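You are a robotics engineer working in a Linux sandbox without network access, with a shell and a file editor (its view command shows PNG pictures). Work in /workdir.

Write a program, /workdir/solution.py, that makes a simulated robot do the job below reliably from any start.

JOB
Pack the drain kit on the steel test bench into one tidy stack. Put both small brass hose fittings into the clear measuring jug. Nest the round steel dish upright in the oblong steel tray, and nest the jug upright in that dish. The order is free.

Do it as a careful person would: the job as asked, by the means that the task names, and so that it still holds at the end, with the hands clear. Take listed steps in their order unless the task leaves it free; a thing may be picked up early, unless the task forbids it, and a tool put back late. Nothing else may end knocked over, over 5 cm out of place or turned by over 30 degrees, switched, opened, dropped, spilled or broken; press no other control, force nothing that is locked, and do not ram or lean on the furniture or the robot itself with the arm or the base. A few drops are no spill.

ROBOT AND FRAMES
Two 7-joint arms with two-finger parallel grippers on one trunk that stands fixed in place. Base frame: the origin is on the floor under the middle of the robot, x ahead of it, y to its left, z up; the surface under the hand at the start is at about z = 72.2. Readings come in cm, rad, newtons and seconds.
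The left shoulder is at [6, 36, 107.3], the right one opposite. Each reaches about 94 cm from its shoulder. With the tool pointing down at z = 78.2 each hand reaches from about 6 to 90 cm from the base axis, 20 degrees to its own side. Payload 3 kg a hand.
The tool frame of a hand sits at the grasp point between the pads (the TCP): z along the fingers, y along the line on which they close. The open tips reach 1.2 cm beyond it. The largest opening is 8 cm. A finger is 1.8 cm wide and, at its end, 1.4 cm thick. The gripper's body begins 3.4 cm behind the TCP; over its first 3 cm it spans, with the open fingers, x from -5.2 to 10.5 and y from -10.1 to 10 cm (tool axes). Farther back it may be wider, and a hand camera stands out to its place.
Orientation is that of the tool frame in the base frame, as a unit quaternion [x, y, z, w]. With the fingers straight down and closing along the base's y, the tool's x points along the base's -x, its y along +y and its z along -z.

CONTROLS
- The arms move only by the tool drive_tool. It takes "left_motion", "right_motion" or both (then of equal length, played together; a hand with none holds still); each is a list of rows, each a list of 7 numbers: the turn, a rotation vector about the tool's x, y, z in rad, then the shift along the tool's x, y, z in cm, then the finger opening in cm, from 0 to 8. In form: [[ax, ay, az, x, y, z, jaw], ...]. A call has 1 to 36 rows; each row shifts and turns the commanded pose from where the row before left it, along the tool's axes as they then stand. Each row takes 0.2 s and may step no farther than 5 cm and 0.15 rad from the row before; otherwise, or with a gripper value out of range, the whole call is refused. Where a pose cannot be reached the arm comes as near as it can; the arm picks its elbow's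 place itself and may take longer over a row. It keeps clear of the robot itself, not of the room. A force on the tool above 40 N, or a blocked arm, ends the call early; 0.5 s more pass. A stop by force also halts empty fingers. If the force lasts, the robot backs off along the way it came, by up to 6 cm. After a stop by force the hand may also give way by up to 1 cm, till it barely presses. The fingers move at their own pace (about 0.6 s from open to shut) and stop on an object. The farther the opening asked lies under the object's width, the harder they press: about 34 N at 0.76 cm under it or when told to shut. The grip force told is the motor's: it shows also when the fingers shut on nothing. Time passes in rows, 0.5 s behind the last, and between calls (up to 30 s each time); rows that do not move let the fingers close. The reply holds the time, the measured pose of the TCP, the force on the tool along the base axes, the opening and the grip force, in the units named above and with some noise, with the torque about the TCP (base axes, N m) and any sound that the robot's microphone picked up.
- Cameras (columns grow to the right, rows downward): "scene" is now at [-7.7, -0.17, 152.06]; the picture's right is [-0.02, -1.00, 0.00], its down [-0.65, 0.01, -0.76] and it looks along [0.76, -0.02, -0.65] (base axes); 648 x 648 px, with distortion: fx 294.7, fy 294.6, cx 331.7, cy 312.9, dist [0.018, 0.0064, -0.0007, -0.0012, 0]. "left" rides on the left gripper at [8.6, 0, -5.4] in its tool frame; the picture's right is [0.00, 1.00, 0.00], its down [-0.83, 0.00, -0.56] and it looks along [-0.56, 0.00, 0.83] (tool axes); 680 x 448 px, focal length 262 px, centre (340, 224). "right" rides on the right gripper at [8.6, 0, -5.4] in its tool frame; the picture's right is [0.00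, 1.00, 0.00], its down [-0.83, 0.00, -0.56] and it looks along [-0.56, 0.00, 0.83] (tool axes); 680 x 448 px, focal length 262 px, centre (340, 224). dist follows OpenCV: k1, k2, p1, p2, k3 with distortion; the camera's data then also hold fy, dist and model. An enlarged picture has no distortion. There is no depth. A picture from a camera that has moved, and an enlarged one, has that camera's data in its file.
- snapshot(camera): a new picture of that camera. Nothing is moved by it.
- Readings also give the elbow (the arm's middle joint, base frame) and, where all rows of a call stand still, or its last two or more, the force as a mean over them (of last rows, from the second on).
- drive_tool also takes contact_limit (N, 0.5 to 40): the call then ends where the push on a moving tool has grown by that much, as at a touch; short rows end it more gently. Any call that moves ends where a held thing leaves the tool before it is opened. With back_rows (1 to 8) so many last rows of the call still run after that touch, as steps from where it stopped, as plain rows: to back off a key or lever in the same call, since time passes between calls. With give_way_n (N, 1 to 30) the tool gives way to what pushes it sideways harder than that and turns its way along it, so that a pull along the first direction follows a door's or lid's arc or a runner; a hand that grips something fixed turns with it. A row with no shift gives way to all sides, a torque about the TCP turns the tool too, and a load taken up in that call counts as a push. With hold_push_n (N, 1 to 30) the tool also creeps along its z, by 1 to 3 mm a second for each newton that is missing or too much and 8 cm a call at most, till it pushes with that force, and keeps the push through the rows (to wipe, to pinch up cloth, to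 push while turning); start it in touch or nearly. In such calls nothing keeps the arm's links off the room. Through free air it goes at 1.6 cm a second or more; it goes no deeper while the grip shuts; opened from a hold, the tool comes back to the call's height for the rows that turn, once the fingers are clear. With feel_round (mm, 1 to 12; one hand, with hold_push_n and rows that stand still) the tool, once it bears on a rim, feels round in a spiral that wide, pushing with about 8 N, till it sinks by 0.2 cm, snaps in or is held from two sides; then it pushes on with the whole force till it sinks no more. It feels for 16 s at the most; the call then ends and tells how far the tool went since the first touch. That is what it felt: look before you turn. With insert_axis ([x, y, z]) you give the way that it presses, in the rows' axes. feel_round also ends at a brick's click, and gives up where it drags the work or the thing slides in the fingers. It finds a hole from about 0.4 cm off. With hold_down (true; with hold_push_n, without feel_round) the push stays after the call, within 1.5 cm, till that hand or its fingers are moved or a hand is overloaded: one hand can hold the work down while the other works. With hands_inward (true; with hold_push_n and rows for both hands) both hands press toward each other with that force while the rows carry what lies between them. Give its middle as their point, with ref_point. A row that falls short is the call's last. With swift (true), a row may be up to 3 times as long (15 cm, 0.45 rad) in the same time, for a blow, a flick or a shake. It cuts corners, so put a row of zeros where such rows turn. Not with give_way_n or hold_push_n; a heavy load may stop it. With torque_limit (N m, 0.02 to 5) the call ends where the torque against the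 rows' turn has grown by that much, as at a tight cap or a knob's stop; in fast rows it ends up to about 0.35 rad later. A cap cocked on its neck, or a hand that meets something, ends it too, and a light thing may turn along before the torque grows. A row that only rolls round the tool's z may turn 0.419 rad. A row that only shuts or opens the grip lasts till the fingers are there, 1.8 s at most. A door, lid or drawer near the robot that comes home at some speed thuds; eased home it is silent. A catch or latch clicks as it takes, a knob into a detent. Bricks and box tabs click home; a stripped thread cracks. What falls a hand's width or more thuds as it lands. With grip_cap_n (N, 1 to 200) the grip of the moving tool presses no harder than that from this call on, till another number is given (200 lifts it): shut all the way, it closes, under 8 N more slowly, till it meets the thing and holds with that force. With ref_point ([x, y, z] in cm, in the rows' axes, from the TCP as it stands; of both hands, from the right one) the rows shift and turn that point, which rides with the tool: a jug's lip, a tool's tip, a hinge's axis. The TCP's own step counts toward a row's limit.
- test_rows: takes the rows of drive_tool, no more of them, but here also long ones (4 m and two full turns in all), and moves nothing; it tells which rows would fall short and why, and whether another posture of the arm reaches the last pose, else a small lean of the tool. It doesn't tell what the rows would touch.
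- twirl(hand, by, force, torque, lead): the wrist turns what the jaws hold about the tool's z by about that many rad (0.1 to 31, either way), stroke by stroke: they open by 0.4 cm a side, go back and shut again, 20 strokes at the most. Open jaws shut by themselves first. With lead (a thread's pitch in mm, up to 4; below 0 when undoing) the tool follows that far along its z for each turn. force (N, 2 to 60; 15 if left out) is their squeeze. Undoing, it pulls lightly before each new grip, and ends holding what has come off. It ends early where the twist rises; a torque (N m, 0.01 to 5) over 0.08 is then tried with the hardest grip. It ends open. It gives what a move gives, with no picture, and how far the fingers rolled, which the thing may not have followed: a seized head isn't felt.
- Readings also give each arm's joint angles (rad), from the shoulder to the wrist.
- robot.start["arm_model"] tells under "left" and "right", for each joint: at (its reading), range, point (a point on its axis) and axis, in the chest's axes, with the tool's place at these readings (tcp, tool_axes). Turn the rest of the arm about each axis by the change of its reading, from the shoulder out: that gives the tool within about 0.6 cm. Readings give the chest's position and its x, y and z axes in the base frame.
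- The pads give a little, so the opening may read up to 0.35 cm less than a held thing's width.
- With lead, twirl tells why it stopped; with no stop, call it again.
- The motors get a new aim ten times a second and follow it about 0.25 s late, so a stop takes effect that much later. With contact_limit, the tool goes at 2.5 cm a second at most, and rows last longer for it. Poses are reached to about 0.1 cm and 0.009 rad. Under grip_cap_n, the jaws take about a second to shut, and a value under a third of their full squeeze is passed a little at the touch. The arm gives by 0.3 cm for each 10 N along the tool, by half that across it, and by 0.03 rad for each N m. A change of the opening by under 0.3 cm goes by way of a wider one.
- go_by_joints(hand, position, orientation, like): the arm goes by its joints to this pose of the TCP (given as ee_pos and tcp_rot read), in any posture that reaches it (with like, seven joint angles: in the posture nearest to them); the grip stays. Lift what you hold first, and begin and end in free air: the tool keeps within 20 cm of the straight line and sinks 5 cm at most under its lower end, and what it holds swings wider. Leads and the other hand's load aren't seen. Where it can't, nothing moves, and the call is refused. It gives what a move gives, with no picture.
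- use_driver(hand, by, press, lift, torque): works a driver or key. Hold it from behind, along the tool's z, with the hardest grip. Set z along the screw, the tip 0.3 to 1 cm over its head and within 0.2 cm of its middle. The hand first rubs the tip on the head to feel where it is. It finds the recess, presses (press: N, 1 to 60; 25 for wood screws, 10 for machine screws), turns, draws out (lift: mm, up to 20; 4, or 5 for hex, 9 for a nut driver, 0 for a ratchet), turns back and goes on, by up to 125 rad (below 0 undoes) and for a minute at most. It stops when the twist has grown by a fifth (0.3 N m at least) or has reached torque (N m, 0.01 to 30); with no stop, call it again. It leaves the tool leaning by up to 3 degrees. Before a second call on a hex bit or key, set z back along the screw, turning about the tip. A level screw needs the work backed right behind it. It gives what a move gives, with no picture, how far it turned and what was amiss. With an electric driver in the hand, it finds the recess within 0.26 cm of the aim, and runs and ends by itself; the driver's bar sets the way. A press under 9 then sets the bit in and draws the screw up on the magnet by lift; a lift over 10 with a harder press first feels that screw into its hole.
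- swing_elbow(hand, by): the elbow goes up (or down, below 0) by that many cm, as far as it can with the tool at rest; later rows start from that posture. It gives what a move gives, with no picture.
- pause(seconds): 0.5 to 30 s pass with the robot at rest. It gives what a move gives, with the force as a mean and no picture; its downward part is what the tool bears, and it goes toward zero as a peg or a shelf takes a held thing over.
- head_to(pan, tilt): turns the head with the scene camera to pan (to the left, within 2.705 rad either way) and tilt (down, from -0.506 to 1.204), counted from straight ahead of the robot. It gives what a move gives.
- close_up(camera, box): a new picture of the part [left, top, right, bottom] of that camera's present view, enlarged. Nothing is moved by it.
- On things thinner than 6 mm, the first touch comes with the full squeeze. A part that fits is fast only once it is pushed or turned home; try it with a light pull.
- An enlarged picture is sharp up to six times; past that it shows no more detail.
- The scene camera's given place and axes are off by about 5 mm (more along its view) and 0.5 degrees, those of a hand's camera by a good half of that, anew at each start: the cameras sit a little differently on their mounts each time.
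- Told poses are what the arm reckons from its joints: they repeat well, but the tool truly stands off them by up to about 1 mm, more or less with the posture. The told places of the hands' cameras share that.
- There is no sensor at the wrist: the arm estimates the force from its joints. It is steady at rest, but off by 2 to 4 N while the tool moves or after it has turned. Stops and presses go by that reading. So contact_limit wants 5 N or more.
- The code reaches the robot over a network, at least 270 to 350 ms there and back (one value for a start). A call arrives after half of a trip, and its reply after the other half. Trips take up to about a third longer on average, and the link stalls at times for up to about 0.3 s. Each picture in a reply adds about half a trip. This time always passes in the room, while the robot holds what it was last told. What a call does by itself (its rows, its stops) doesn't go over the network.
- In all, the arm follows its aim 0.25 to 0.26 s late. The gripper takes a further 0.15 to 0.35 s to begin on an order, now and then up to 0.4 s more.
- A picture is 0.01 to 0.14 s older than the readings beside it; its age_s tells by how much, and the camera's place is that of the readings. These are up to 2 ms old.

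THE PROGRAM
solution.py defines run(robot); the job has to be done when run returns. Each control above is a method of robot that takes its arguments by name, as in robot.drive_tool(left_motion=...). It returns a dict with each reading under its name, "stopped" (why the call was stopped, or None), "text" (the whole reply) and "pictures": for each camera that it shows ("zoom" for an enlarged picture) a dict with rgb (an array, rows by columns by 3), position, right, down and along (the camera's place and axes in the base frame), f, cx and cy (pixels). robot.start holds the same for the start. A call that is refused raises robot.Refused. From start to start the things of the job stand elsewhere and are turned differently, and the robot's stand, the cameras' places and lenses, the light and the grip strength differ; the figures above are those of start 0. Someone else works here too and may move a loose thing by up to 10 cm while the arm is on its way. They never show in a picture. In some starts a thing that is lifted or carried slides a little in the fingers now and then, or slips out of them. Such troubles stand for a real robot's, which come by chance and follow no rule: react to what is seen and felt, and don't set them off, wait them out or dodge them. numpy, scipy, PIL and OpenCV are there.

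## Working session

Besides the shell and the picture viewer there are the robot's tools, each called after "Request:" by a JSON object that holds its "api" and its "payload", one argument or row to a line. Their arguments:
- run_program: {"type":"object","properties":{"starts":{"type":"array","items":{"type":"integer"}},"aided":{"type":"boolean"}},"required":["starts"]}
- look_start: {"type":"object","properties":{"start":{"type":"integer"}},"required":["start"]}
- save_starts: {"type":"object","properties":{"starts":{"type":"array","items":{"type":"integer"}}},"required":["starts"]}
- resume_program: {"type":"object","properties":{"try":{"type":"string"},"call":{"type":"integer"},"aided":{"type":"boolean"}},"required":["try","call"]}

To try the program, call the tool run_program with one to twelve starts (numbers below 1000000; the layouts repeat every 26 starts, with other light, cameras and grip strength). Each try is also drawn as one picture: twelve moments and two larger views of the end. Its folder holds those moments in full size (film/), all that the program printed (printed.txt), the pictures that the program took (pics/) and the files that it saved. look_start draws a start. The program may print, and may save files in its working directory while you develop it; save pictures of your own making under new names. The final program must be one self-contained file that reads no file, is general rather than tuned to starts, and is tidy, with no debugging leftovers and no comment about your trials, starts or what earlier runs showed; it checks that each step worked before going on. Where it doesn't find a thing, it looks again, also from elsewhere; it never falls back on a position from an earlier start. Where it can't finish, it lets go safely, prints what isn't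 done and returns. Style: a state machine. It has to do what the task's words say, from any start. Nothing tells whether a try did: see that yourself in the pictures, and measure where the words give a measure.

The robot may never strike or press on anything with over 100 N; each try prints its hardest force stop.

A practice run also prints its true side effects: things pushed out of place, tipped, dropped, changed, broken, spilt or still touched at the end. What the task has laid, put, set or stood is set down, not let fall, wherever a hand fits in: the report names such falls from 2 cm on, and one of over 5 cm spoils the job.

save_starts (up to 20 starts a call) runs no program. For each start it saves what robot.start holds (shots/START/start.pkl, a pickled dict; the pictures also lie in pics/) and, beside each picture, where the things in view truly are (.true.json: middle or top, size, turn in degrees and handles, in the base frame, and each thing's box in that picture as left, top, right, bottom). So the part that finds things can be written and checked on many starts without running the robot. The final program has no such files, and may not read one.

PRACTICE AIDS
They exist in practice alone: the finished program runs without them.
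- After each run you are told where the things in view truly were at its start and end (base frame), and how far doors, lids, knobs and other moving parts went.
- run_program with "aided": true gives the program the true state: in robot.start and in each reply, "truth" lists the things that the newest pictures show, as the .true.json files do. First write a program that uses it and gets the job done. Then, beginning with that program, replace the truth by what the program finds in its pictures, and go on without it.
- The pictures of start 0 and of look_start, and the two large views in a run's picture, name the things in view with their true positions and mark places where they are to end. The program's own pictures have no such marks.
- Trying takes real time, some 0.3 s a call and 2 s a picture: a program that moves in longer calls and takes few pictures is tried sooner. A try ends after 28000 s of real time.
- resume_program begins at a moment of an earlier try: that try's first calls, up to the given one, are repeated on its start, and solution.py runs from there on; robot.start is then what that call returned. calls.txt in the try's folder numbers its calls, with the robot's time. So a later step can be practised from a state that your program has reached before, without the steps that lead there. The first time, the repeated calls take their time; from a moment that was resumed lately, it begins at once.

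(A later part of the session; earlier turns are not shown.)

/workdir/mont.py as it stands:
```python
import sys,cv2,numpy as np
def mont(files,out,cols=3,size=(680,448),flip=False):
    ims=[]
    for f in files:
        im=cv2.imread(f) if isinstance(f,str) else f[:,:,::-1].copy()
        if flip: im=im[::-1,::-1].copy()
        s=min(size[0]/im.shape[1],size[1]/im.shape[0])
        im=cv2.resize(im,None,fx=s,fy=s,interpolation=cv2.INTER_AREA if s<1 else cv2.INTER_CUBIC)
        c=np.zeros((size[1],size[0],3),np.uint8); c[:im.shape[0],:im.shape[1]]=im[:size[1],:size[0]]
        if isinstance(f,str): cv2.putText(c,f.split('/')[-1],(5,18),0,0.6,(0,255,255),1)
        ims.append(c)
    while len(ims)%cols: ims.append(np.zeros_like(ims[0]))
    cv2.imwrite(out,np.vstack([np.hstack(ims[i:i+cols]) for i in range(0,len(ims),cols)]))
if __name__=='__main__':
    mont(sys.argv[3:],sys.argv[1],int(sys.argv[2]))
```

View /workdir/v/a.png

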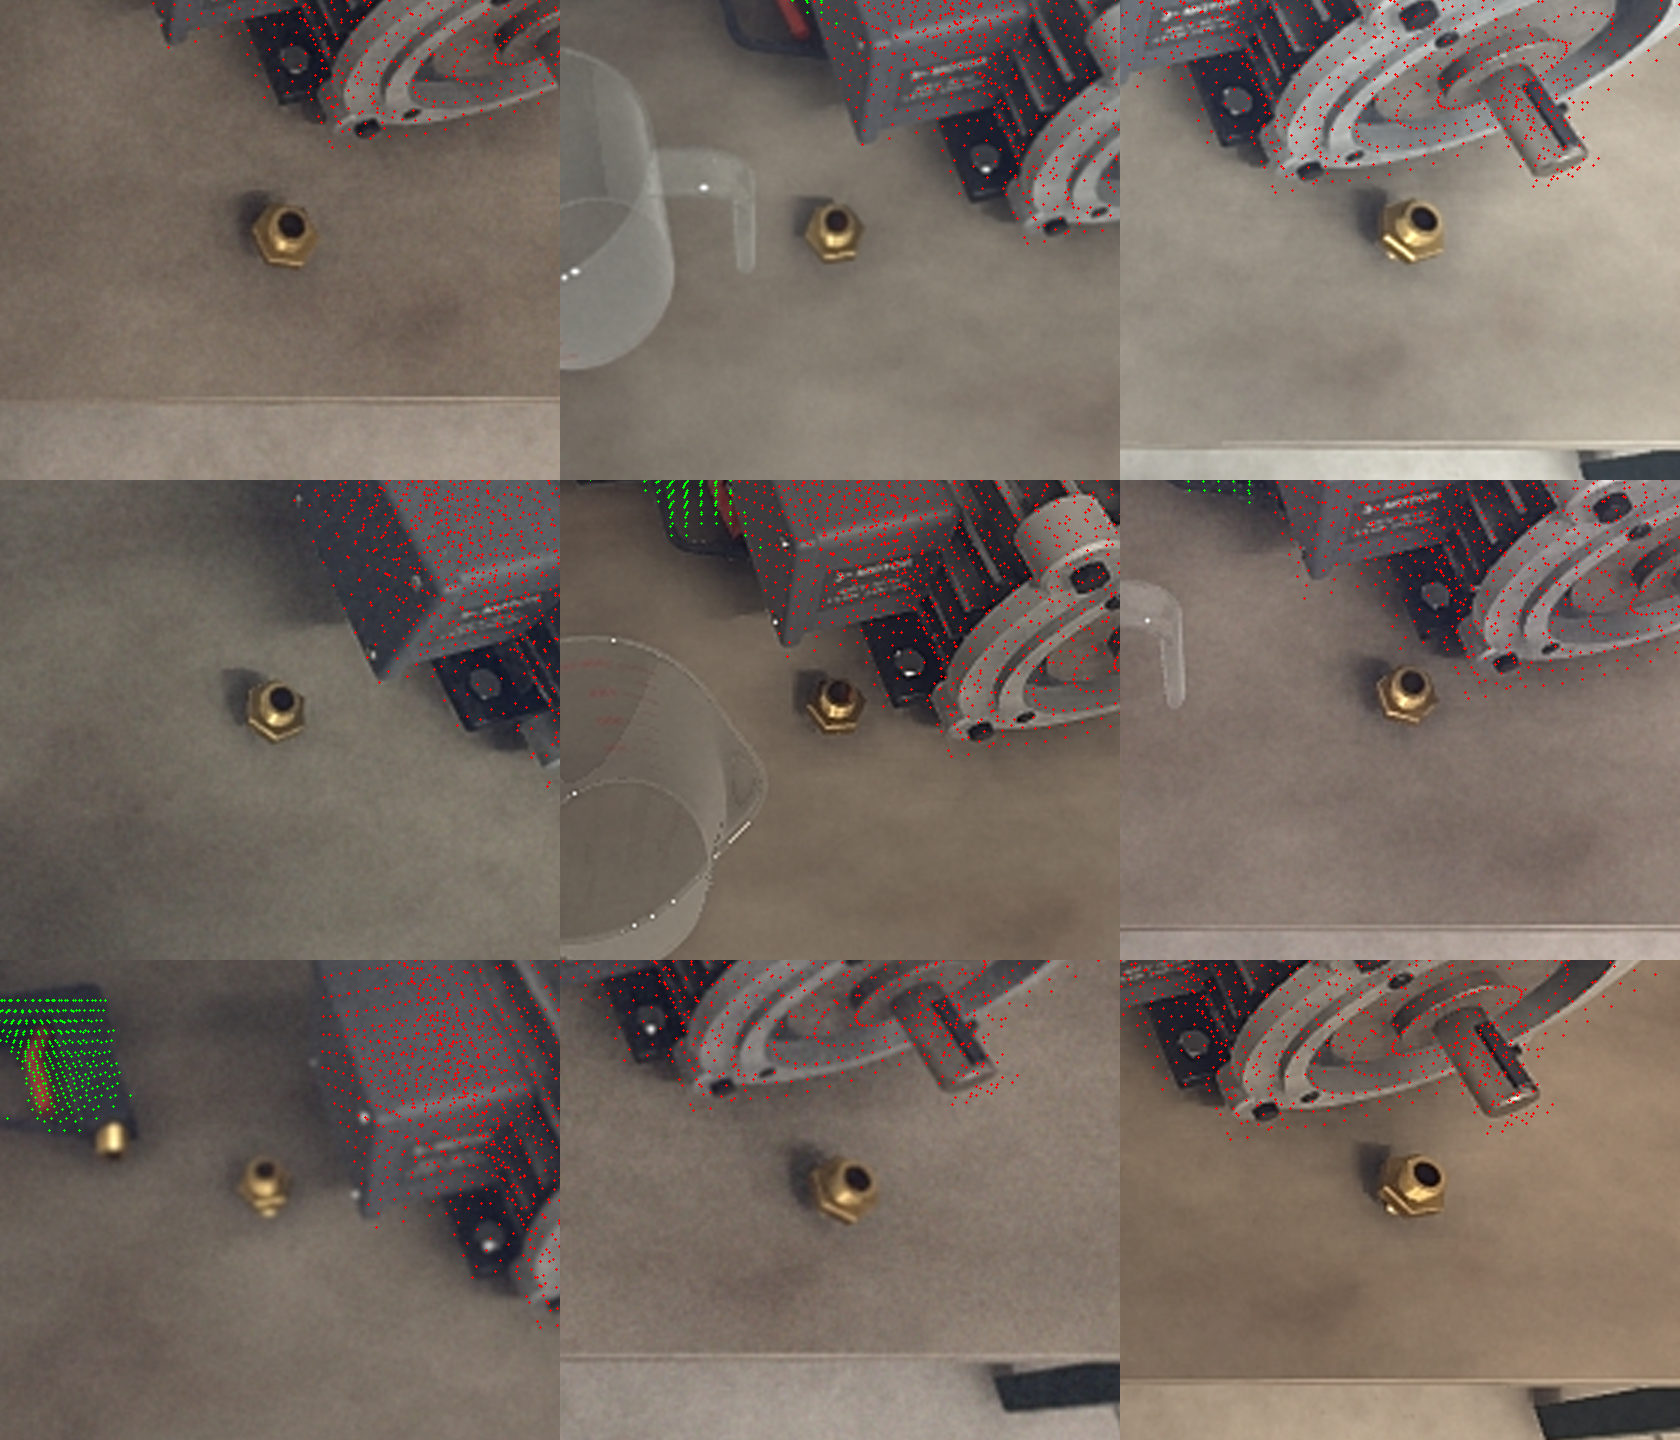

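```bash
cd /workdir && wc -l parts/*.py debug.py dev.py && cat parts/1_head.py parts/2_vision.py parts/3_shapes.py
```

```text
  124 parts/1_head.py
   91 parts/2_vision.py
  216 parts/3_shapes.py
  167 parts/4_find.py
  149 parts/5_arm.py
  131 parts/6_room.py
  177 parts/7_scene.py
  361 parts/8_job.py
   77 debug.py
   57 dev.py
 1550 total
"""Pack the drain kit: both brass fittings into the jug, the dish into the tray, the jug into the dish.

Lengths are in cm and angles in degrees unless a name says otherwise; places are in the base frame.
"""
import copy
import itertools
from dataclasses import dataclass, replace

import cv2
import numpy as np
from scipy import fft, ndimage
from scipy.spatial import KDTree
from scipy.spatial.transform import Rotation

BENCH_Z = 72.2
UP = np.array([0.0, 0.0, 1.0])
NO_POINTS = np.empty((0, 3))


# ---------------------------------------------------------------- geometry

def turn(axis, degrees):
    return Rotation.from_euler(axis, degrees, degrees=True).as_matrix()


def heading(vector):
    return np.degrees(np.arctan2(vector[1], vector[0]))


def toward(degrees):
    return turn("z", degrees)[:, 0]


def wrap(degrees):
    return (degrees + 180) % 360 - 180


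def length(vectors):
    return np.linalg.norm(vectors, axis=-1)


def ring(radius, z, count=72):
    angles = np.linspace(0, 2 * np.pi, count, endpoint=False)
    return np.stack([radius * np.cos(angles), radius * np.sin(angles), z + 0 * angles], axis=1)


def polyline(corners, spacing):
    """Evenly spaced points along the straight pieces between corners."""
    corners = np.asarray(corners, float)
    run = np.concatenate([[0], np.cumsum(length(np.diff(corners, axis=0)))])
    at = np.linspace(0, run[-1], max(2, int(run[-1] / spacing) + 1))
    return np.stack([np.interp(at, run, column) for column in corners.T], axis=1)


def lattice(*axes):
    return np.array(list(itertools.product(*axes)), float)


def corners(box):
    return lattice(*np.transpose(box))


def filled(box, spacing):
    return lattice(*(np.linspace(low, high, int(np.ceil((high - low) / spacing)) + 1) for low, high in zip(*box)))


class Pose:
    """A place p and an orientation R; pose @ other chains poses or moves points."""

    def __init__(self, p=(0, 0, 0), R=np.eye(3)):
        self.p, self.R = np.array(p, float), np.array(R, float)

    def __matmul__(self, other):
        if isinstance(other, Pose):
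            return Pose(self.p + self.R @ other.p, self.R @ other.R)
        return self.p + np.asarray(other, float) @ self.R.T

    def inverse(self):
        return Pose(-self.p @ self.R, self.R.T)

    def shifted(self, by):
        return Pose(self.p + by, self.R)

    def turned(self, rotvec):
        return Pose(self.p, Rotation.from_rotvec(rotvec).as_matrix() @ self.R)

    def backed(self, distance):
        """The pose drawn back along its own z."""
        return self.shifted(-distance * self.R[:, 2])

    def rotvec_to(self, other):
        return Rotation.from_matrix(other.R @ self.R.T).as_rotvec()

    def blend(self, other, share):
        return self.turned(share * self.rotvec_to(other)).shifted(share * (other.p - self.p))

    def levelled(self):
        axis = np.cross(self.R[:, 2], UP)
        return self.turned(axis * np.radians(self.tilt) / max(length(axis), 1e-9))

    @property
    def yaw(self):
        return heading(self.levelled().R[:, 0])

    @property
    def height(self):
        return self.p[2] - BENCH_Z

    @property
    def tilt(self):
        return np.degrees(np.arccos(np.clip(self.R[2, 2], -1, 1)))


def spun(degrees):
    return Pose(R=turn("z", degrees))


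def standing(xy, yaw=0.0, height=0.0):
    return Pose([xy[0], xy[1], BENCH_Z + height], turn("z", yaw))


def pointing(yaw, pitch=0.0, roll=0.0):
    """Tool axes: fingers down, camera behind them as seen along yaw; pitch leans the tips ahead, roll to the left."""
    return turn("z", yaw) @ turn("y", -pitch) @ turn("x", roll) @ np.diag([-1.0, 1.0, -1.0])


# ---------------------------------------------------------------- pictures

class View:
    """One picture with its camera model and a mask of the pixels that may be used."""

    def __init__(self, picture):
        self.rgb = np.asarray(picture["rgb"], np.float32)
        self.grey = self.rgb.mean(axis=2)
        red, green, blue = np.log(cv2.GaussianBlur(self.rgb, None, 1.2) + 8).transpose(2, 0, 1)
        self.warmth, self.redness = red - blue, red - green
        self.eye = np.array(picture["position"], float)
        self.axes = np.array([picture["right"], picture["down"], picture["along"]], float)
        self.focal = np.array([picture["f"], picture.get("fy", picture["f"])], float)
        self.centre = np.array([picture["cx"], picture["cy"]], float) - 0.5
        self.dist = picture.get("dist")
        self.usable = np.ones(self.grey.shape, np.float32)
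        self.grain = max(0.5, float(np.median(np.abs(np.diff(self.grey, axis=1)))))

    def depth(self, points):
        return (points - self.eye) @ self.axes[2]

    def project(self, points):
        local = (points - self.eye) @ self.axes.T
        xy = np.clip(local[..., :2] / np.maximum(local[..., 2:], 1e-3), -20, 20)
        if self.dist is not None:
            k1, k2, p1, p2, k3 = self.dist
            xy = np.clip(xy, -2, 2)
            x, y = xy[..., 0], xy[..., 1]
            r2 = x * x + y * y
            gain = 1 + k1 * r2 + k2 * r2 ** 2 + k3 * r2 ** 3
            xy = np.stack([x * gain + 2 * p1 * x * y + p2 * (r2 + 2 * x * x),
                           y * gain + p1 * (r2 + 2 * y * y) + 2 * p2 * x * y], axis=-1)
        return self.centre + self.focal * xy

    @staticmethod
    def sample(image, pixels, border=cv2.BORDER_REPLICATE):
        pixels = pixels.astype(np.float32)
        return cv2.remap(image, pixels.reshape(len(pixels), -1, 2), None, cv2.INTER_LINEAR,
                         borderMode=border).reshape(pixels.shape[:-1] + image.shape[2:])

    def shows(self, pixels):
        return self.sample(self.usable, pixels, cv2.BORDER_CONSTANT) > 0.99

    def without(self, *solids):
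        """This view with the outlines of some convex solids, given by their corners, masked out."""
        view = copy.copy(self)
        view.usable = self.usable.copy()
        for corners in solids:
            ahead = corners[self.depth(corners) > 0.5]
            if len(ahead) > 2:
                hull = cv2.convexHull(np.round(self.project(ahead)).astype(np.int32))
                cv2.fillConvexPoly(view.usable, hull, 0)
                cv2.polylines(view.usable, [hull], True, 0, 5)
        return view


class Chart:
    """A level grid over a rectangle in some frame, on to which pictures are laid."""

    def __init__(self, frame, low, high, cell):
        self.frame, self.low, self.cell = frame, np.array(low, float), cell
        x, y = np.meshgrid(np.arange(low[0], high[0], cell), np.arange(low[1], high[1], cell))
        self.points = frame @ np.stack([x, y, 0 * x], axis=-1)

    def pixels(self, view, height):
        return view.project(self.points + height * UP)

    def edges(self, view, height):
        """The picture's edges at that height as complex numbers: strength, and twice the direction across them."""
        pixels = self.pixels(view, height)
        shrink = np.median(view.focal[0] * self.cell / length(self.points + height * UP - view.eye))
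        grey = view.sample(cv2.GaussianBlur(view.grey, None, max(0.6, 0.4 * shrink)), pixels)
        dy, dx = np.gradient(cv2.GaussianBlur(grey, None, 0.7))
        power = cv2.GaussianBlur(dx * dx + dy * dy, None, 2.0) + (0.5 * view.grain) ** 2
        return np.complex64((dx + 1j * dy) ** 2 / power * ndimage.binary_erosion(view.shows(pixels), iterations=2))

    def warming(self, view, height):
        """Steps in the picture's warmth at that height, as complex numbers that point to the warmer side."""
        pixels = self.pixels(view, height)
        dy, dx = np.gradient(cv2.GaussianBlur(view.sample(view.warmth, pixels), None, 1.0))
        step = dx + 1j * dy
        return np.complex64(step / np.hypot(abs(step), 0.02) * ndimage.binary_erosion(view.shows(pixels), iterations=2))

    def coldness(self, view, height):
        """How much colder than its wide surroundings the picture is at that height, from -1 to 1."""
        pixels = self.pixels(view, height)
        warmth, shown = view.sample(view.warmth, pixels), np.float32(view.shows(pixels))
        around = [cv2.GaussianBlur(layer, None, 15 / self.cell) for layer in (warmth * shown, shown)]
        return np.complex64(np.clip((around[0] / (around[1] + 1e-6) - warmth) / 0.15, -1, 1) * shown)


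# ---------------------------------------------------------------- the hand and its grips

def finger_boxes(jaw):
    right = np.array([[[-0.9, 0, -1.0], [0.9, 1.5, 1.2]], [[-0.9, 0, -3.6], [0.9, 2.6, -1.0]]]) + [0, jaw / 2, 0]
    return np.concatenate([right, np.sort(right * [1, -1, 1], axis=1)])


def hand_boxes(jaw):
    """The hand as boxes in the tool frame, each by its low and its high corner."""
    return np.concatenate([finger_boxes(jaw), [[[-2.4, -10.2, -7], [2.4, 10.2, -3.5]],
                                               [[-3.1, -10.2, -11], [3.1, 10.2, -7]],
                                               [[-5.2, -1.7, -8.1], [0, 1.7, -4.3]],
                                               [[0, -1.6, -9], [10.4, 1.6, -4.8]],
                                               [[-4.5, -4.5, -30], [4.5, 4.5, -11]],
                                               [[-4, 0, -15.5], [4, 9, -11]]]])


def lowest_point(tool, jaw):
    return (tool @ np.vstack([corners(box) for box in hand_boxes(jaw)]))[:, 2].min()


@dataclass
class Grip:
    """A pose of the tool, the opening with which it goes in there, and how awkward that is."""
    tool: Pose
    jaw: float
    cost: float


def pinches(radius, z, flare):
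    """Grips on a wall that crosses +x: with the camera on either side, and leaning along the wall by steps."""
    return [Grip(Pose([radius, 0, z + 0.02 * abs(lean)], pointing(90 * side, 0, flare * side) @ turn("y", lean)),
                 3.0, (lean / 14) ** 2)
            for side in (1, -1) for lean in (0, -12, 12, -24, 24)]


def clasps():
    """Grips round a small thing; for tight corners the hand also lies low, rolls, goes off centre or stops short."""
    plain = lattice(range(-40, 31, 10), [0], [0], [0])
    cornered = lattice((35, -50, -60), (0, -12, 12), (0, -1.4, 1.4), (0.4, 1.1))
    grips = []
    for lean, roll, aside, short in np.vstack([plain, cornered]):
        tool, jaw = Pose(R=pointing(90, lean, roll)), 5.2 + 2 * abs(aside)
        grips.append(Grip(tool.shifted([aside, -short * np.sign(lean), max(1.8, 0.55 - lowest_point(tool, jaw))]), jaw,
                          min((lean / 25) ** 2, 3.5) + abs(roll) / 10 + abs(aside) / 2 + 2 * short ** 2))
    return grips


# ---------------------------------------------------------------- what the things look like

def with_tangents(points, closed=True):
    ahead = np.roll(points, -1, axis=0) - np.roll(points, 1, axis=0) if closed else np.gradient(points, axis=0)
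    return np.hstack([points, ahead / length(ahead)[:, None]])


def segment(start, end, spacing):
    return with_tangents(polyline([start, end], spacing), closed=False)


def rounded_rectangle(half_x, half_y, radius, z):
    arc = ring(radius, z, 32)
    bends = np.vstack([arc[np.arange(8 * k, 8 * k + 9) % 32] + [sx * (half_x - radius), sy * (half_y - radius), 0]
                       for k, (sx, sy) in enumerate([(1, 1), (-1, 1), (-1, -1), (1, -1)])])
    return polyline(np.vstack([bends, bends[:1]]), 0.5)[:-1]


def hoop(radius, along, count=48):
    """A ring about the x axis."""
    return ring(radius, along, count)[:, [2, 0, 1]]


class Shape:
    """A kind of thing, about the middle of its foot."""
    levels = ()                    # level, sharp edges: rows of a point and its tangent
    yaws = (0,)                    # the turns that a search has to try
    skin = NO_POINTS               # points all over its surface
    grips = ()                     # ways to hold it
    sides = ()                     # the turns about its axis at which those grips fit, each with a cost
    sag = 0.0                      # how far it droops from a pinch
    seat = 0.0                     # the height at which it takes what is put into it
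    held_gap, let_go = (0.06, 1.3), 2.2
    good_share = 0.35

    @property
    def reach(self):
        return length(self.skin[:, :2]).max()

    def sagging(self, hold, share=1):
        """A tool pose in the thing's frame as it becomes when the thing droops from the fingers."""
        return hold.turned(share * np.radians(self.sag) * toward(heading(hold.p) + 90))

    def cues(self):
        """What a search goes by: rows at one height, the chart's field there, and the multiple of their direction."""
        return [(level, Chart.edges, 2) for level in self.levels]

    def edges(self, eye):
        """The edges that show from a place given in the thing's own frame."""
        return np.vstack(self.levels)


class Bench(Shape):
    """The bench top and the motor bolted to it, about the middle of the front edge; x points to the wall."""
    depth, half_width = 57.0, 76.0
    motor = Pose([14.1, -24.8, 11.2], turn("z", 14))
    yaws, good_share = range(-70, 71, 2), 0.15

    def __init__(self):
        outline = np.array([[0, -1, 0], [1, -1, 0], [1, 1, 0], [0, 1, 0], [0, -1, 0]]) * [self.depth, self.half_width, 0]
        self.levels = (np.vstack([segment(a, b, 1.5) for a, b in zip(outline, outline[1:])]),)
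        body = [hoop(11 if along < 3 else 10.5, along) for along in np.arange(0, 35, 1.5)]
        face = [hoop(radius, 0) for radius in (3, 5, 7, 9)]
        lugs = [hoop(1.6, along, 8) + middle for along in (0, 1.5, 3) for middle in hoop(11.2, 0, 8)[1::2]]
        shaft = [hoop(radius, along, 8) for along in range(-5, 0) for radius in (0.6, 1.4)]
        terminals = filled([[6, 9.5, -4.8], [17.5, 17, 5.5]], 1.5)
        feet = filled([[4.5, -11, -11], [24, 11, -9.5]], 1.5)
        lifting_eye = filled([[12, -0.5, 11], [17, 0.5, 14]], 1.5)
        cable = polyline([[17.5, 13, 0.5], [23, 13, 0.5], [44, 11, 10]], 1.0)
        self.motor_parts = [self.motor @ np.vstack(part)
                            for part in (body + face, lugs, shaft, terminals, feet, lifting_eye, cable)]
        self.skin = np.vstack(self.motor_parts)
        back, wall_boxes, side = [[58, -80, 0], [58, 99, 30]], [[50, -80, 30], [50, 99, 70]], [[-40, 99, 0], [58, 99, 70]]
        self.walls = np.vstack([filled(wall, 4) for wall in (back, wall_boxes, side)])

    def motor_at(self, pose):
        return [pose @ part for part in self.motor_parts]

    def cues(self):
        body = self.motor @ np.vstack([lattice(range(6, 28, 3), range(-6, 7, 3), [3]), lattice((9, 12, 15), (9, 12), [3])])
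        return [(self.levels[0], Chart.warming, 1), (with_tangents(body), Chart.coldness, 0)]

    def edges(self, eye):
        flange = [with_tangents(self.motor @ hoop(radius, along))
                  for radius, along in ((10.5, 0.8), (7.0, 0.2)) if (self.motor.inverse() @ eye)[0] < -8]
        return np.vstack([*self.levels, *flange])


class Tray(Shape):
    """x is across the tray, y along it."""
    height, seat, good_share = 3.5, 2.3, 0.45
    yaws = range(0, 180, 5)

    def __init__(self):
        rim = rounded_rectangle(6.45, 8.95, 1.3, self.height)
        self.levels = (with_tangents(rim),)
        self.skin = np.vstack([rim, rim[::2] * [1, 1, 0.5], rim[::2] * [1, 1, 0]])
        self.grips, self.sides = pinches(6.35, 2.1, 0), [(0, 0), (180, 0)]

    def cues(self):
        return super().cues() + [(with_tangents(rounded_rectangle(6.1, 8.6, 1.2, 0.6))[::2], Chart.edges, 2)]


class Dish(Shape):
    height, radius, seat, sag, let_go = 4.2, 7.5, 1.4, 7.5, 1.6

    def __init__(self):
        self.levels = (with_tangents(ring(7.47, 4.15, 96)), with_tangents(ring(6.25, self.seat, 72)))
        self.skin = np.vstack([ring(self.radius, self.height), ring(6.9, 2.6, 48), ring(6.4, 0.9, 36), ring(4, 0, 18)])
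        self.grips, self.sides = pinches(6.9, 3.1, 13), [(side, 0) for side in range(0, 360, 15)]

    def edges(self, eye):
        rim, floor = self.levels
        sight = eye - floor[:, :3]
        passes = floor[:, :2] + sight[:, :2] * (self.height - self.seat) / np.maximum(sight[:, 2:], 0.1)
        return np.vstack([rim, floor[length(passes) < self.radius - 0.6]])


class Jug(Shape):
    """x points to the handle, -x to the spout."""
    height, radius, foot_radius, seat, good_share = 14.5, 5.95, 4.9, 10.3, 0.3
    yaws = range(0, 360, 10)

    def __init__(self):
        rim = ring(6.0 + 1.25 * np.exp(-(np.linspace(-180, 180, 90, endpoint=False) / 21) ** 2), 14.45, 90)
        handle = [np.array([[6.2, y, 13.1], [8.9, y, 13.1], [9.9, y, 11.5], [9.3, y, 4.0]]) for y in (-0.95, 0.95)]
        self.levels = (with_tangents(rim), with_tangents(ring(4.85, 0.2, 48)),
                       np.vstack([segment(*edge[:2], 0.3) for edge in handle]))
        self.skin = np.vstack([rim, *(ring(self.foot_radius + 0.075 * z, z, 24) for z in range(0, 14, 2)),
                               *(polyline(edge, 0.8) for edge in handle)])
        self.grips = pinches(5.7, 12.6, 4)
        self.sides = [(sign * side, ((side - 85) / 45) ** 2) for sign in (1, -1) for side in range(45, 136, 15)]

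    def edges(self, eye):
        flare = (self.radius - self.foot_radius) / self.height
        graze = (self.foot_radius + flare * eye[2]) / max(length(eye[:2]), 1e-6)
        flanks = [] if graze > 0.98 else [
            segment(*((self.foot_radius + flare * z) * toward(heading(eye) + off) + z * UP for z in (0.8, 11.5)), 0.5)
            for off in np.degrees(np.arccos(graze)) * np.array([-1, 1])]
        return np.vstack([*self.levels, *flanks])


class Fitting(Shape):
    """A hexagon with a flat toward x, under a threaded end with a bore."""
    yaws = range(0, 60, 5)
    skin = np.vstack([ring(1.9, 0, 8), ring(1.9, 1.7, 8), ring(1.4, 3.5, 8)])
    grips = clasps()
    sides = [(side, 3 * np.sin(np.radians(3 * side)) ** 2) for side in range(0, 360, 10)]
    held_gap, let_go = (1.5, 4.7), 4.6

    def __init__(self, across_flats, hexagon_z, height, thread, bore):
        self.height, self.thread = height, thread
        nooks = ring(across_flats / np.sqrt(3), 0, 12)[1::2]
        flats = np.vstack([segment(a, b, 0.15)[1:-1] for a, b in zip(nooks, np.roll(nooks, -1, axis=0))])
        lower, upper = (flats + [0, 0, z, 0, 0, 0] for z in hexagon_z)
        self.levels = (lower, upper, with_tangents(ring(thread, height, 30)), with_tangents(ring(bore, height, 30)))

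    def edges(self, eye):
        lower, upper, *rings = self.levels
        facing = (np.cross(lower[:, 3:], UP) * (eye - lower[:, :3])).sum(axis=1) > 0
        behind = upper[:, :2] @ eye[:2] < -0.75 * length(upper[:, :2]) * length(eye[:2])
        return np.vstack([lower[facing], upper[~behind], *rings])


BENCH, TRAY, DISH, JUG = Bench(), Tray(), Dish(), Jug()
UNION, NIPPLE = Fitting(3.4, (0.05, 1.55), 3.0, 1.35, 0.92), Fitting(3.0, (1.15, 2.2), 3.6, 1.0, 0.72)
```

```bash
cd /workdir && cat parts/4_find.py parts/5_arm.py
```

```text
# ---------------------------------------------------------------- finding outlines in pictures

def search(shape, views, chart, count=3, slack=0.5):
    """The best few upright poses of a shape on a chart, by the match of edge directions."""
    rows, columns = chart.points.shape[:2]
    margin = int(max(length(level[:, :2]).max() for level in shape.levels) / chart.cell)
    size = [fft.next_fast_len(n + margin) for n in (rows, columns)]
    cues = shape.cues()
    spectra = [fft.fft2(ndimage.gaussian_filter(sum(field(chart, view, level[0, 2]) for view in views),
                                                slack / chart.cell), size) for level, field, _ in cues]
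    best, best_yaw = np.full((rows, columns), -np.inf), np.zeros((rows, columns))
    for yaw in shape.yaws:
        product = 0
        for (level, _, multiple), spectrum in zip(cues, spectra):
            spots = np.round(level[:, :3] @ turn("z", yaw).T / chart.cell).astype(int)
            across = np.radians(heading(level[:, 3:].T) + yaw + 90)
            template = np.zeros(size, np.complex64)
            np.add.at(template, (spots[:, 1], spots[:, 0]), np.exp(1j * multiple * across))
            product = product + spectrum * fft.fft2(template).conj()
        score = fft.ifft2(product).real[:rows, :columns]
        best_yaw[score > best] = yaw
        best = np.maximum(best, score)
    peaks = np.argwhere(best == ndimage.maximum_filter(best, size=int(6 * slack / chart.cell) | 1))
    peaks = sorted(map(tuple, peaks), key=lambda cell: -best[cell])[:count]
    return [Pose(chart.points[cell], chart.frame.R @ turn("z", best_yaw[cell])) for cell in peaks]


def probe(shape, pose, view, reach):
    """Looks across each projected edge point, up to reach cm away, for an edge that runs the same way.

    Gives the points, their normals in the picture, the edges' offsets, their strengths and the pixels per cm.
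    """
    edges = shape.edges(pose.inverse() @ view.eye)
    points = pose @ edges[:, :3]
    pixels = view.project(points)
    along = view.project(points + 0.05 * edges[:, 3:] @ pose.R.T) - pixels
    seen = view.shows(pixels) & (view.depth(points) > 2)
    if seen.sum() < 3:
        return None
    points, pixels, along = points[seen], pixels[seen], along[seen]
    along /= np.maximum(length(along), 1e-9)[:, None]
    normal = along[:, ::-1] * [1, -1]
    scale = view.focal[0] / view.depth(points)
    step = np.maximum(reach * scale / 10, 0.5)[:, None, None, None]
    stride = np.clip(0.1 * scale, 0.7, 2.5)[:, None, None, None]
    patch = view.sample(view.grey, pixels[:, None, None]
                        + np.arange(-20, 21)[:, None, None] * step * normal[:, None, None]
                        + np.arange(-3, 4)[:, None] * stride * along[:, None, None])
    slope = ndimage.gaussian_filter1d(patch.mean(axis=2), 1.3, axis=1, order=1)
    power = ndimage.gaussian_filter1d(slope ** 2, 1.6, axis=1)
    noise = (0.2 * view.grain) ** 2
    strength = power / (power + 2 * ndimage.gaussian_filter1d(power, 7, axis=1) + 3 * noise)
    index = np.arange(10, 31)
    peak = index[np.argmax((strength * power ** 0.1)[:, index] * np.exp(-((index - 20) / 14) ** 2), axis=1)]
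    before, at, after = (power[np.arange(len(peak)), peak + k] for k in (-1, 0, 1))
    shift = np.clip(0.5 * (after - before) / np.maximum(2 * at - before - after, 1e-9), -1, 1)
    offset = (peak - 20 + shift) * step[:, 0, 0, 0]
    return points, normal, offset, strength[np.arange(len(peak)), peak], scale


ON_BENCH = (3, 3, 0.25, 0.3, 0.3, 20)
LEVEL = (3, 3, 1.0, 0.3, 0.3, 20)
IN_HAND = (0.5, 0.5, 0.5, 8, 8, 8)
LOOSE = (3, 3, 3, 15, 15, 20)


@dataclass
class Match:
    pose: Pose
    share: float
    seen: float

    @property
    def score(self):
        return self.share * min(1.0, self.seen / 0.7)


def fit(shape, guess, views, spread=ON_BENCH, reaches=(1.2, 0.8, 0.5, 0.3, 0.2), pivot=(0, 0, 0)):
    """Pulls a shape's edges on to the pictures' edges.

    spread is the doubt in the x, y and z of a pivot on the thing, and in the turns about it.
    """
    pose = guess
    doubt = np.concatenate([spread[:3], np.radians(spread[3:])])
    for reach in np.repeat(reaches, 2):
        rows, misses, trust = [], [], []
        for points, normal, offset, strength, scale, view in (
                (*found, view) for view in views if (found := probe(shape, pose, view, reach))):
            pull = np.stack([((view.project(points + 0.01 * axis) - view.project(points)) * normal).sum(axis=1)
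                             for axis in np.eye(3)], axis=1) / 0.01
            unit = np.maximum(0.35 * reach * scale, 1.0)
            rows.append(np.hstack([pull, np.cross(points - pose @ pivot, pull)]) / unit[:, None])
            misses.append(offset / unit)
            trust.append(np.clip(strength / 0.4, 0, 1) ** 2)
        if not rows:
            return Match(guess, 0.0, 0.0)
        rows, misses, trust = np.vstack(rows), np.concatenate(misses), np.concatenate(trust)
        drift = np.concatenate([pose @ pivot - guess @ pivot, guess.rotvec_to(pose)])
        change, weight = np.zeros(6), trust
        for _ in range(4):
            change = np.linalg.solve(0.3 * rows.T @ (rows * weight[:, None]) + np.diag(doubt ** -2),
                                     0.3 * rows.T @ (misses * weight) - drift / doubt ** 2)
            weight = trust / (1 + (misses - rows @ change) ** 2) ** 2
        pose = (pose @ Pose(pivot)).shifted(change[:3]).turned(change[3:]) @ Pose(pivot).inverse()
    total = len(shape.edges(pose.inverse() @ views[0].eye))
    stretches = np.array([part.mean() for part in np.array_split(weight, min(10, len(weight)))])
    return Match(pose, float(np.exp(np.log(stretches + 0.1).mean()) - 0.1), len(weight) / total)


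# ---------------------------------------------------------------- finding things by colour

def bench_tone(view, bench):
    """The warmth, redness and lightness of the bare bench top in this picture."""
    points = bench @ lattice(np.arange(2, BENCH.depth, 1.5), np.arange(2 - BENCH.half_width, BENCH.half_width, 1.5), [0])
    pixels = view.project(points[view.depth(points) > 1])
    pixels = pixels[view.shows(pixels)]
    tones = np.stack([view.sample(layer, pixels) for layer in (view.warmth, view.redness, view.grey)], axis=1)
    low, high = np.percentile(tones[:, 0], (50, 85))
    return np.median(tones[(tones[:, 0] >= low) & (tones[:, 0] <= high)], axis=0)


def brass_cells(view, chart, bench, height):
    """Where on the chart the picture shows brass, and how much warmer than the bench it is everywhere."""
    warmth, redness, _ = bench_tone(view, bench)
    pixels = chart.pixels(view, height)
    warmer, redder = view.sample(view.warmth, pixels) - warmth, view.sample(view.redness, pixels) - redness
    return (warmer > 0.13) & (redder < 0.55 * warmer) & view.shows(pixels), warmer


def brass_spots(view, chart, bench, height=1.6):
    """The middle and the width of each patch of brass, as if it lay at that height over the chart.

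    The brass ends of other tools are thinner than a fitting and join something black: such patches count as narrower.
    """
    brass, warmer = brass_cells(view, chart, bench, height)
    span = int(1.1 / chart.cell)
    black = (warmer < -0.17) & view.without(*BENCH.motor_at(bench)).shows(chart.pixels(view, height))
    by_black = ndimage.binary_dilation(ndimage.binary_erosion(black, iterations=span), iterations=2 * span + 2)
    brass = ndimage.binary_opening(ndimage.binary_closing(brass, iterations=2), iterations=2)
    spots = []
    for outline in cv2.findContours(np.uint8(brass), cv2.RETR_EXTERNAL, cv2.CHAIN_APPROX_SIMPLE)[0]:
        patch = cv2.fillConvexPoly(np.zeros(brass.shape, np.uint8), cv2.convexHull(outline), 1) > 0
        width, extent = np.sort(cv2.minAreaRect(outline)[1]) * chart.cell
        if np.percentile(warmer[patch], 75) > 0.2 and extent < 10:
            spots.append((chart.points[patch].mean(axis=0), width - min(0.6, 10 * by_black[patch].mean())))
    return spots


def find_clutter(views, bench):
    """Points on the other things that lie about: those that look black or gaudy from every side."""
    chart = Chart(bench, (1, 1 - BENCH.half_width), (BENCH.depth, BENCH.half_width), 1.0)
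    strange = []
    for view in views:
        warmth, redness, light = bench_tone(view, bench)
        mask = ((view.warmth < warmth - 0.17) & (view.grey < 0.9 * light)) | (view.redness > redness + 0.09)
        strange.append(np.float32(ndimage.binary_closing(ndimage.binary_opening(mask), iterations=3)))
    points, layer = [], True
    for height in range(1, 11):
        pixels = [chart.pixels(view, height) for view in views]
        shown = np.array([view.shows(at) for view, at in zip(views, pixels)])
        plain = np.array([view.sample(mask, at) < 0.5 for view, mask, at in zip(views, strange, pixels)])
        layer = layer & ~(plain & shown).any(axis=0) & (shown.sum(axis=0) >= 2)
        layer = ndimage.binary_opening(layer, np.ones((2, 2)))
        points.append(chart.points[layer] + height * UP)
    return np.vstack(points)


# ---------------------------------------------------------------- the robot

class Mishap(Exception):
    """A step did not go as planned."""


class Chain:
    """The joints of one arm."""

    def __init__(self, start, side):
        model = start["arm_model"][side]
        chest = Pose(start["chest position"], np.transpose(start["chest axes"]))
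        self.rest, self.limits = np.array(model["at"]), np.array(model["range"])
        self.points, self.axes = chest @ model["point"], model["axis"] @ chest.R.T
        self.tool = chest @ Pose(model["tcp"], np.transpose(model["tool_axes"]))
        self.shoulder = self.points[0]

    def forward(self, angles):
        """For rows of joint angles: the joints' places and axes, and the tool's place and orientation."""
        p, R = np.zeros((len(angles), 3)), np.tile(np.eye(3), (len(angles), 1, 1))
        places, axes = [], []
        for point, axis, change in zip(self.points, self.axes, (angles - self.rest).T):
            places.append(p + R @ point)
            axes.append(R @ axis)
            R = Rotation.from_rotvec(axes[-1] * change[:, None]).as_matrix() @ R
            p = places[-1] - R @ point
        return np.stack(places, axis=1), np.stack(axes, axis=1), p + R @ self.tool.p, R @ self.tool.R

    def solve(self, poses, angles):
        """Joint angles near the given ones for each pose, and each posture's strain (infinite where out of reach)."""
        places, frames = np.array([pose.p for pose in poses]), np.array([pose.R for pose in poses])
        low, high = self.limits.T
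        middle = (low + high) / 2
        for rounds_left in range(40, 0, -1):
            joints, axes, p, R = self.forward(angles)
            miss = np.hstack([places - p, 30 * Rotation.from_matrix(frames @ R.transpose(0, 2, 1)).as_rotvec()])
            effect = np.concatenate([np.cross(axes, p[:, None] - joints), 30 * axes], axis=2).transpose(0, 2, 1)
            untwist = -(angles * [0, 0, 0.5, 0, 0.15, 0, 0] * (rounds_left > 6))[..., None]
            pull = np.linalg.solve(effect @ effect.transpose(0, 2, 1) + 10 * np.eye(6), miss[..., None] - effect @ untwist)
            step = (untwist + effect.transpose(0, 2, 1) @ pull)[..., 0]
            angles = angles + step / np.maximum(1, length(step)[:, None] / 0.5)
            angles[:, 6] = middle[6] + np.radians(wrap(np.degrees(angles[:, 6] - middle[6])))
            angles[:, :6] = np.clip(angles[:, :6], low[:6], high[:6])
        spare = np.minimum(np.minimum(angles - low, high - angles).min(axis=1), angles[:, 3] - 0.5)
        strain = (np.maximum(0, 0.6 - spare) / 0.3) ** 2 + angles[:, 2] ** 2 + 0.3 * angles[:, 4] ** 2
        return angles, np.where((length(miss) < 0.1) & (spare > 0.1), strain, np.inf)

    def postures(self, poses):
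        """The easiest elbow-up posture for each pose; for a tool that lies low the forearm may roll either way."""
        rolls = (0, -2, 2) if min(pose.tilt for pose in poses) < 138 else (0,)
        seeds = np.array([[np.radians(heading(pose.p - self.shoulder)) * np.sign(self.axes[0, 2]), 0.3, 0, 1.7,
                           roll * (pose.tilt < 138), 1.0, -0.8] for roll in rolls for pose in poses])
        angles, strain = self.solve(list(poses) * len(rolls), seeds)
        best = strain.reshape(len(rolls), -1).argmin(axis=0) * len(poses) + np.arange(len(poses))
        return angles[best], strain[best]


class Link:
    """Passes calls on to the robot and keeps the latest readings."""

    def __init__(self, robot):
        self.robot, self.readings = robot, dict(robot.start)

    def call(self, control, **arguments):
        try:
            reply = getattr(self.robot, control)(**arguments)
        except self.robot.Refused as refusal:
            raise Mishap(f"{control} was refused: {refusal}") from refusal
        self.readings.update(reply)
        return reply


class Arm:
    STEP, TURN, ROWS = 4.5, 0.13, 36
    GENTLY = {"step": 1.0, "contact_limit": 15}

    def __init__(self, link, side):
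        self.link, self.side = link, side
        self.chain = Chain(link.readings, side)
        self.first_view, self.first_pose = View(link.readings["pictures"][side]), self.pose
        self.jaw = 8.0
        self.home = Pose([30, 47 * np.sign(self.chain.shoulder[1]), 112], pointing(0))

    def reading(self, name):
        return np.array(self.link.readings[f"{self.side}_{name}"], float)

    @property
    def pose(self):
        return Pose(self.reading("ee_pos"), Rotation.from_quat(self.reading("tcp_rot")).as_matrix())

    @property
    def gap(self):
        return float(self.reading("finger_gap"))

    def box_around(self, points):
        """The part of the hand camera's present picture that holds these points, or None if too little of them shows."""
        points = self.first_pose @ self.pose.inverse() @ points
        pixels = np.clip(self.first_view.project(points), 0, self.first_view.grey.shape[::-1])
        low, high = pixels.min(axis=0), pixels.max(axis=0)
        return None if (high - low).min() < 20 else [int(edge) for edge in (*low, *high)]

    def solids(self):
        """The arm as it stands, as convex solids."""
        joints = self.chain.forward(self.reading("joint angles")[None])[0][0]
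        ball = np.vstack([ring(7.5 * np.cos(a), 7.5 * np.sin(a), 8) for a in (-1.1, -0.4, 0.4, 1.1)])
        return ([self.pose @ corners(box) for box in hand_boxes(self.gap)]
                + [np.vstack([a + ball, b + ball]) for a, b in zip(joints[1:], joints[2:])])

    def drive(self, rows, **options):
        for first in range(0, len(rows), self.ROWS):
            motion = {f"{self.side}_motion": np.array(rows[first:first + self.ROWS], float).tolist()}
            stopped = self.link.call("drive_tool", **motion, **options)["stopped"]
            if stopped:
                raise Mishap(f"the {self.side} arm stopped: {stopped}")

    def move(self, *waypoints, step=STEP, **options):
        """Straight from one pose to the next, by at most step cm in a row."""
        rows, here = [], self.pose
        for goal in waypoints:
            spin = here.R.T @ here.rotvec_to(goal)
            count = int(max(length(goal.p - here.p) / step, length(spin) / min(self.TURN, 0.05 * step))) + 1
            rows += [[*spin / count, *(goal.p - here.p) / count @ here.blend(goal, k / count).R, self.jaw]
                     for k in range(count)]
            here = goal
        self.drive(rows, **options)
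        if length(self.pose.p - here.p) > 0.8 or length(self.pose.rotvec_to(here)) > 0.07:
            raise Mishap(f"the {self.side} arm fell short")

    def swing(self, goal):
        """Through free air by the joints, into the elbow-up posture."""
        self.link.call("go_by_joints", hand=self.side, position=goal.p.tolist(),
                       orientation=Rotation.from_matrix(goal.R).as_quat().tolist(),
                       like=self.chain.postures([goal])[0][0].tolist())

    def set_jaw(self, opening):
        self.jaw = opening
        self.drive([[0, 0, 0, 0, 0, 0, opening]])

    def touch_down(self, depth, relief):
        """Sinks by small steps until the hand bears relief newtons less; tells whether it did within that depth."""
        still, borne = [0, 0, 0, 0, 0, 0, self.jaw], []
        for _ in range(int(depth / 0.12)):
            self.drive([[0, 0, 0, *(-0.12 * UP @ self.pose.R), self.jaw], still, still, still])
            borne.append(self.reading("mean force")[2])
            if borne[-1] > min(borne[-4:]) + relief:
                return True
        return False
```

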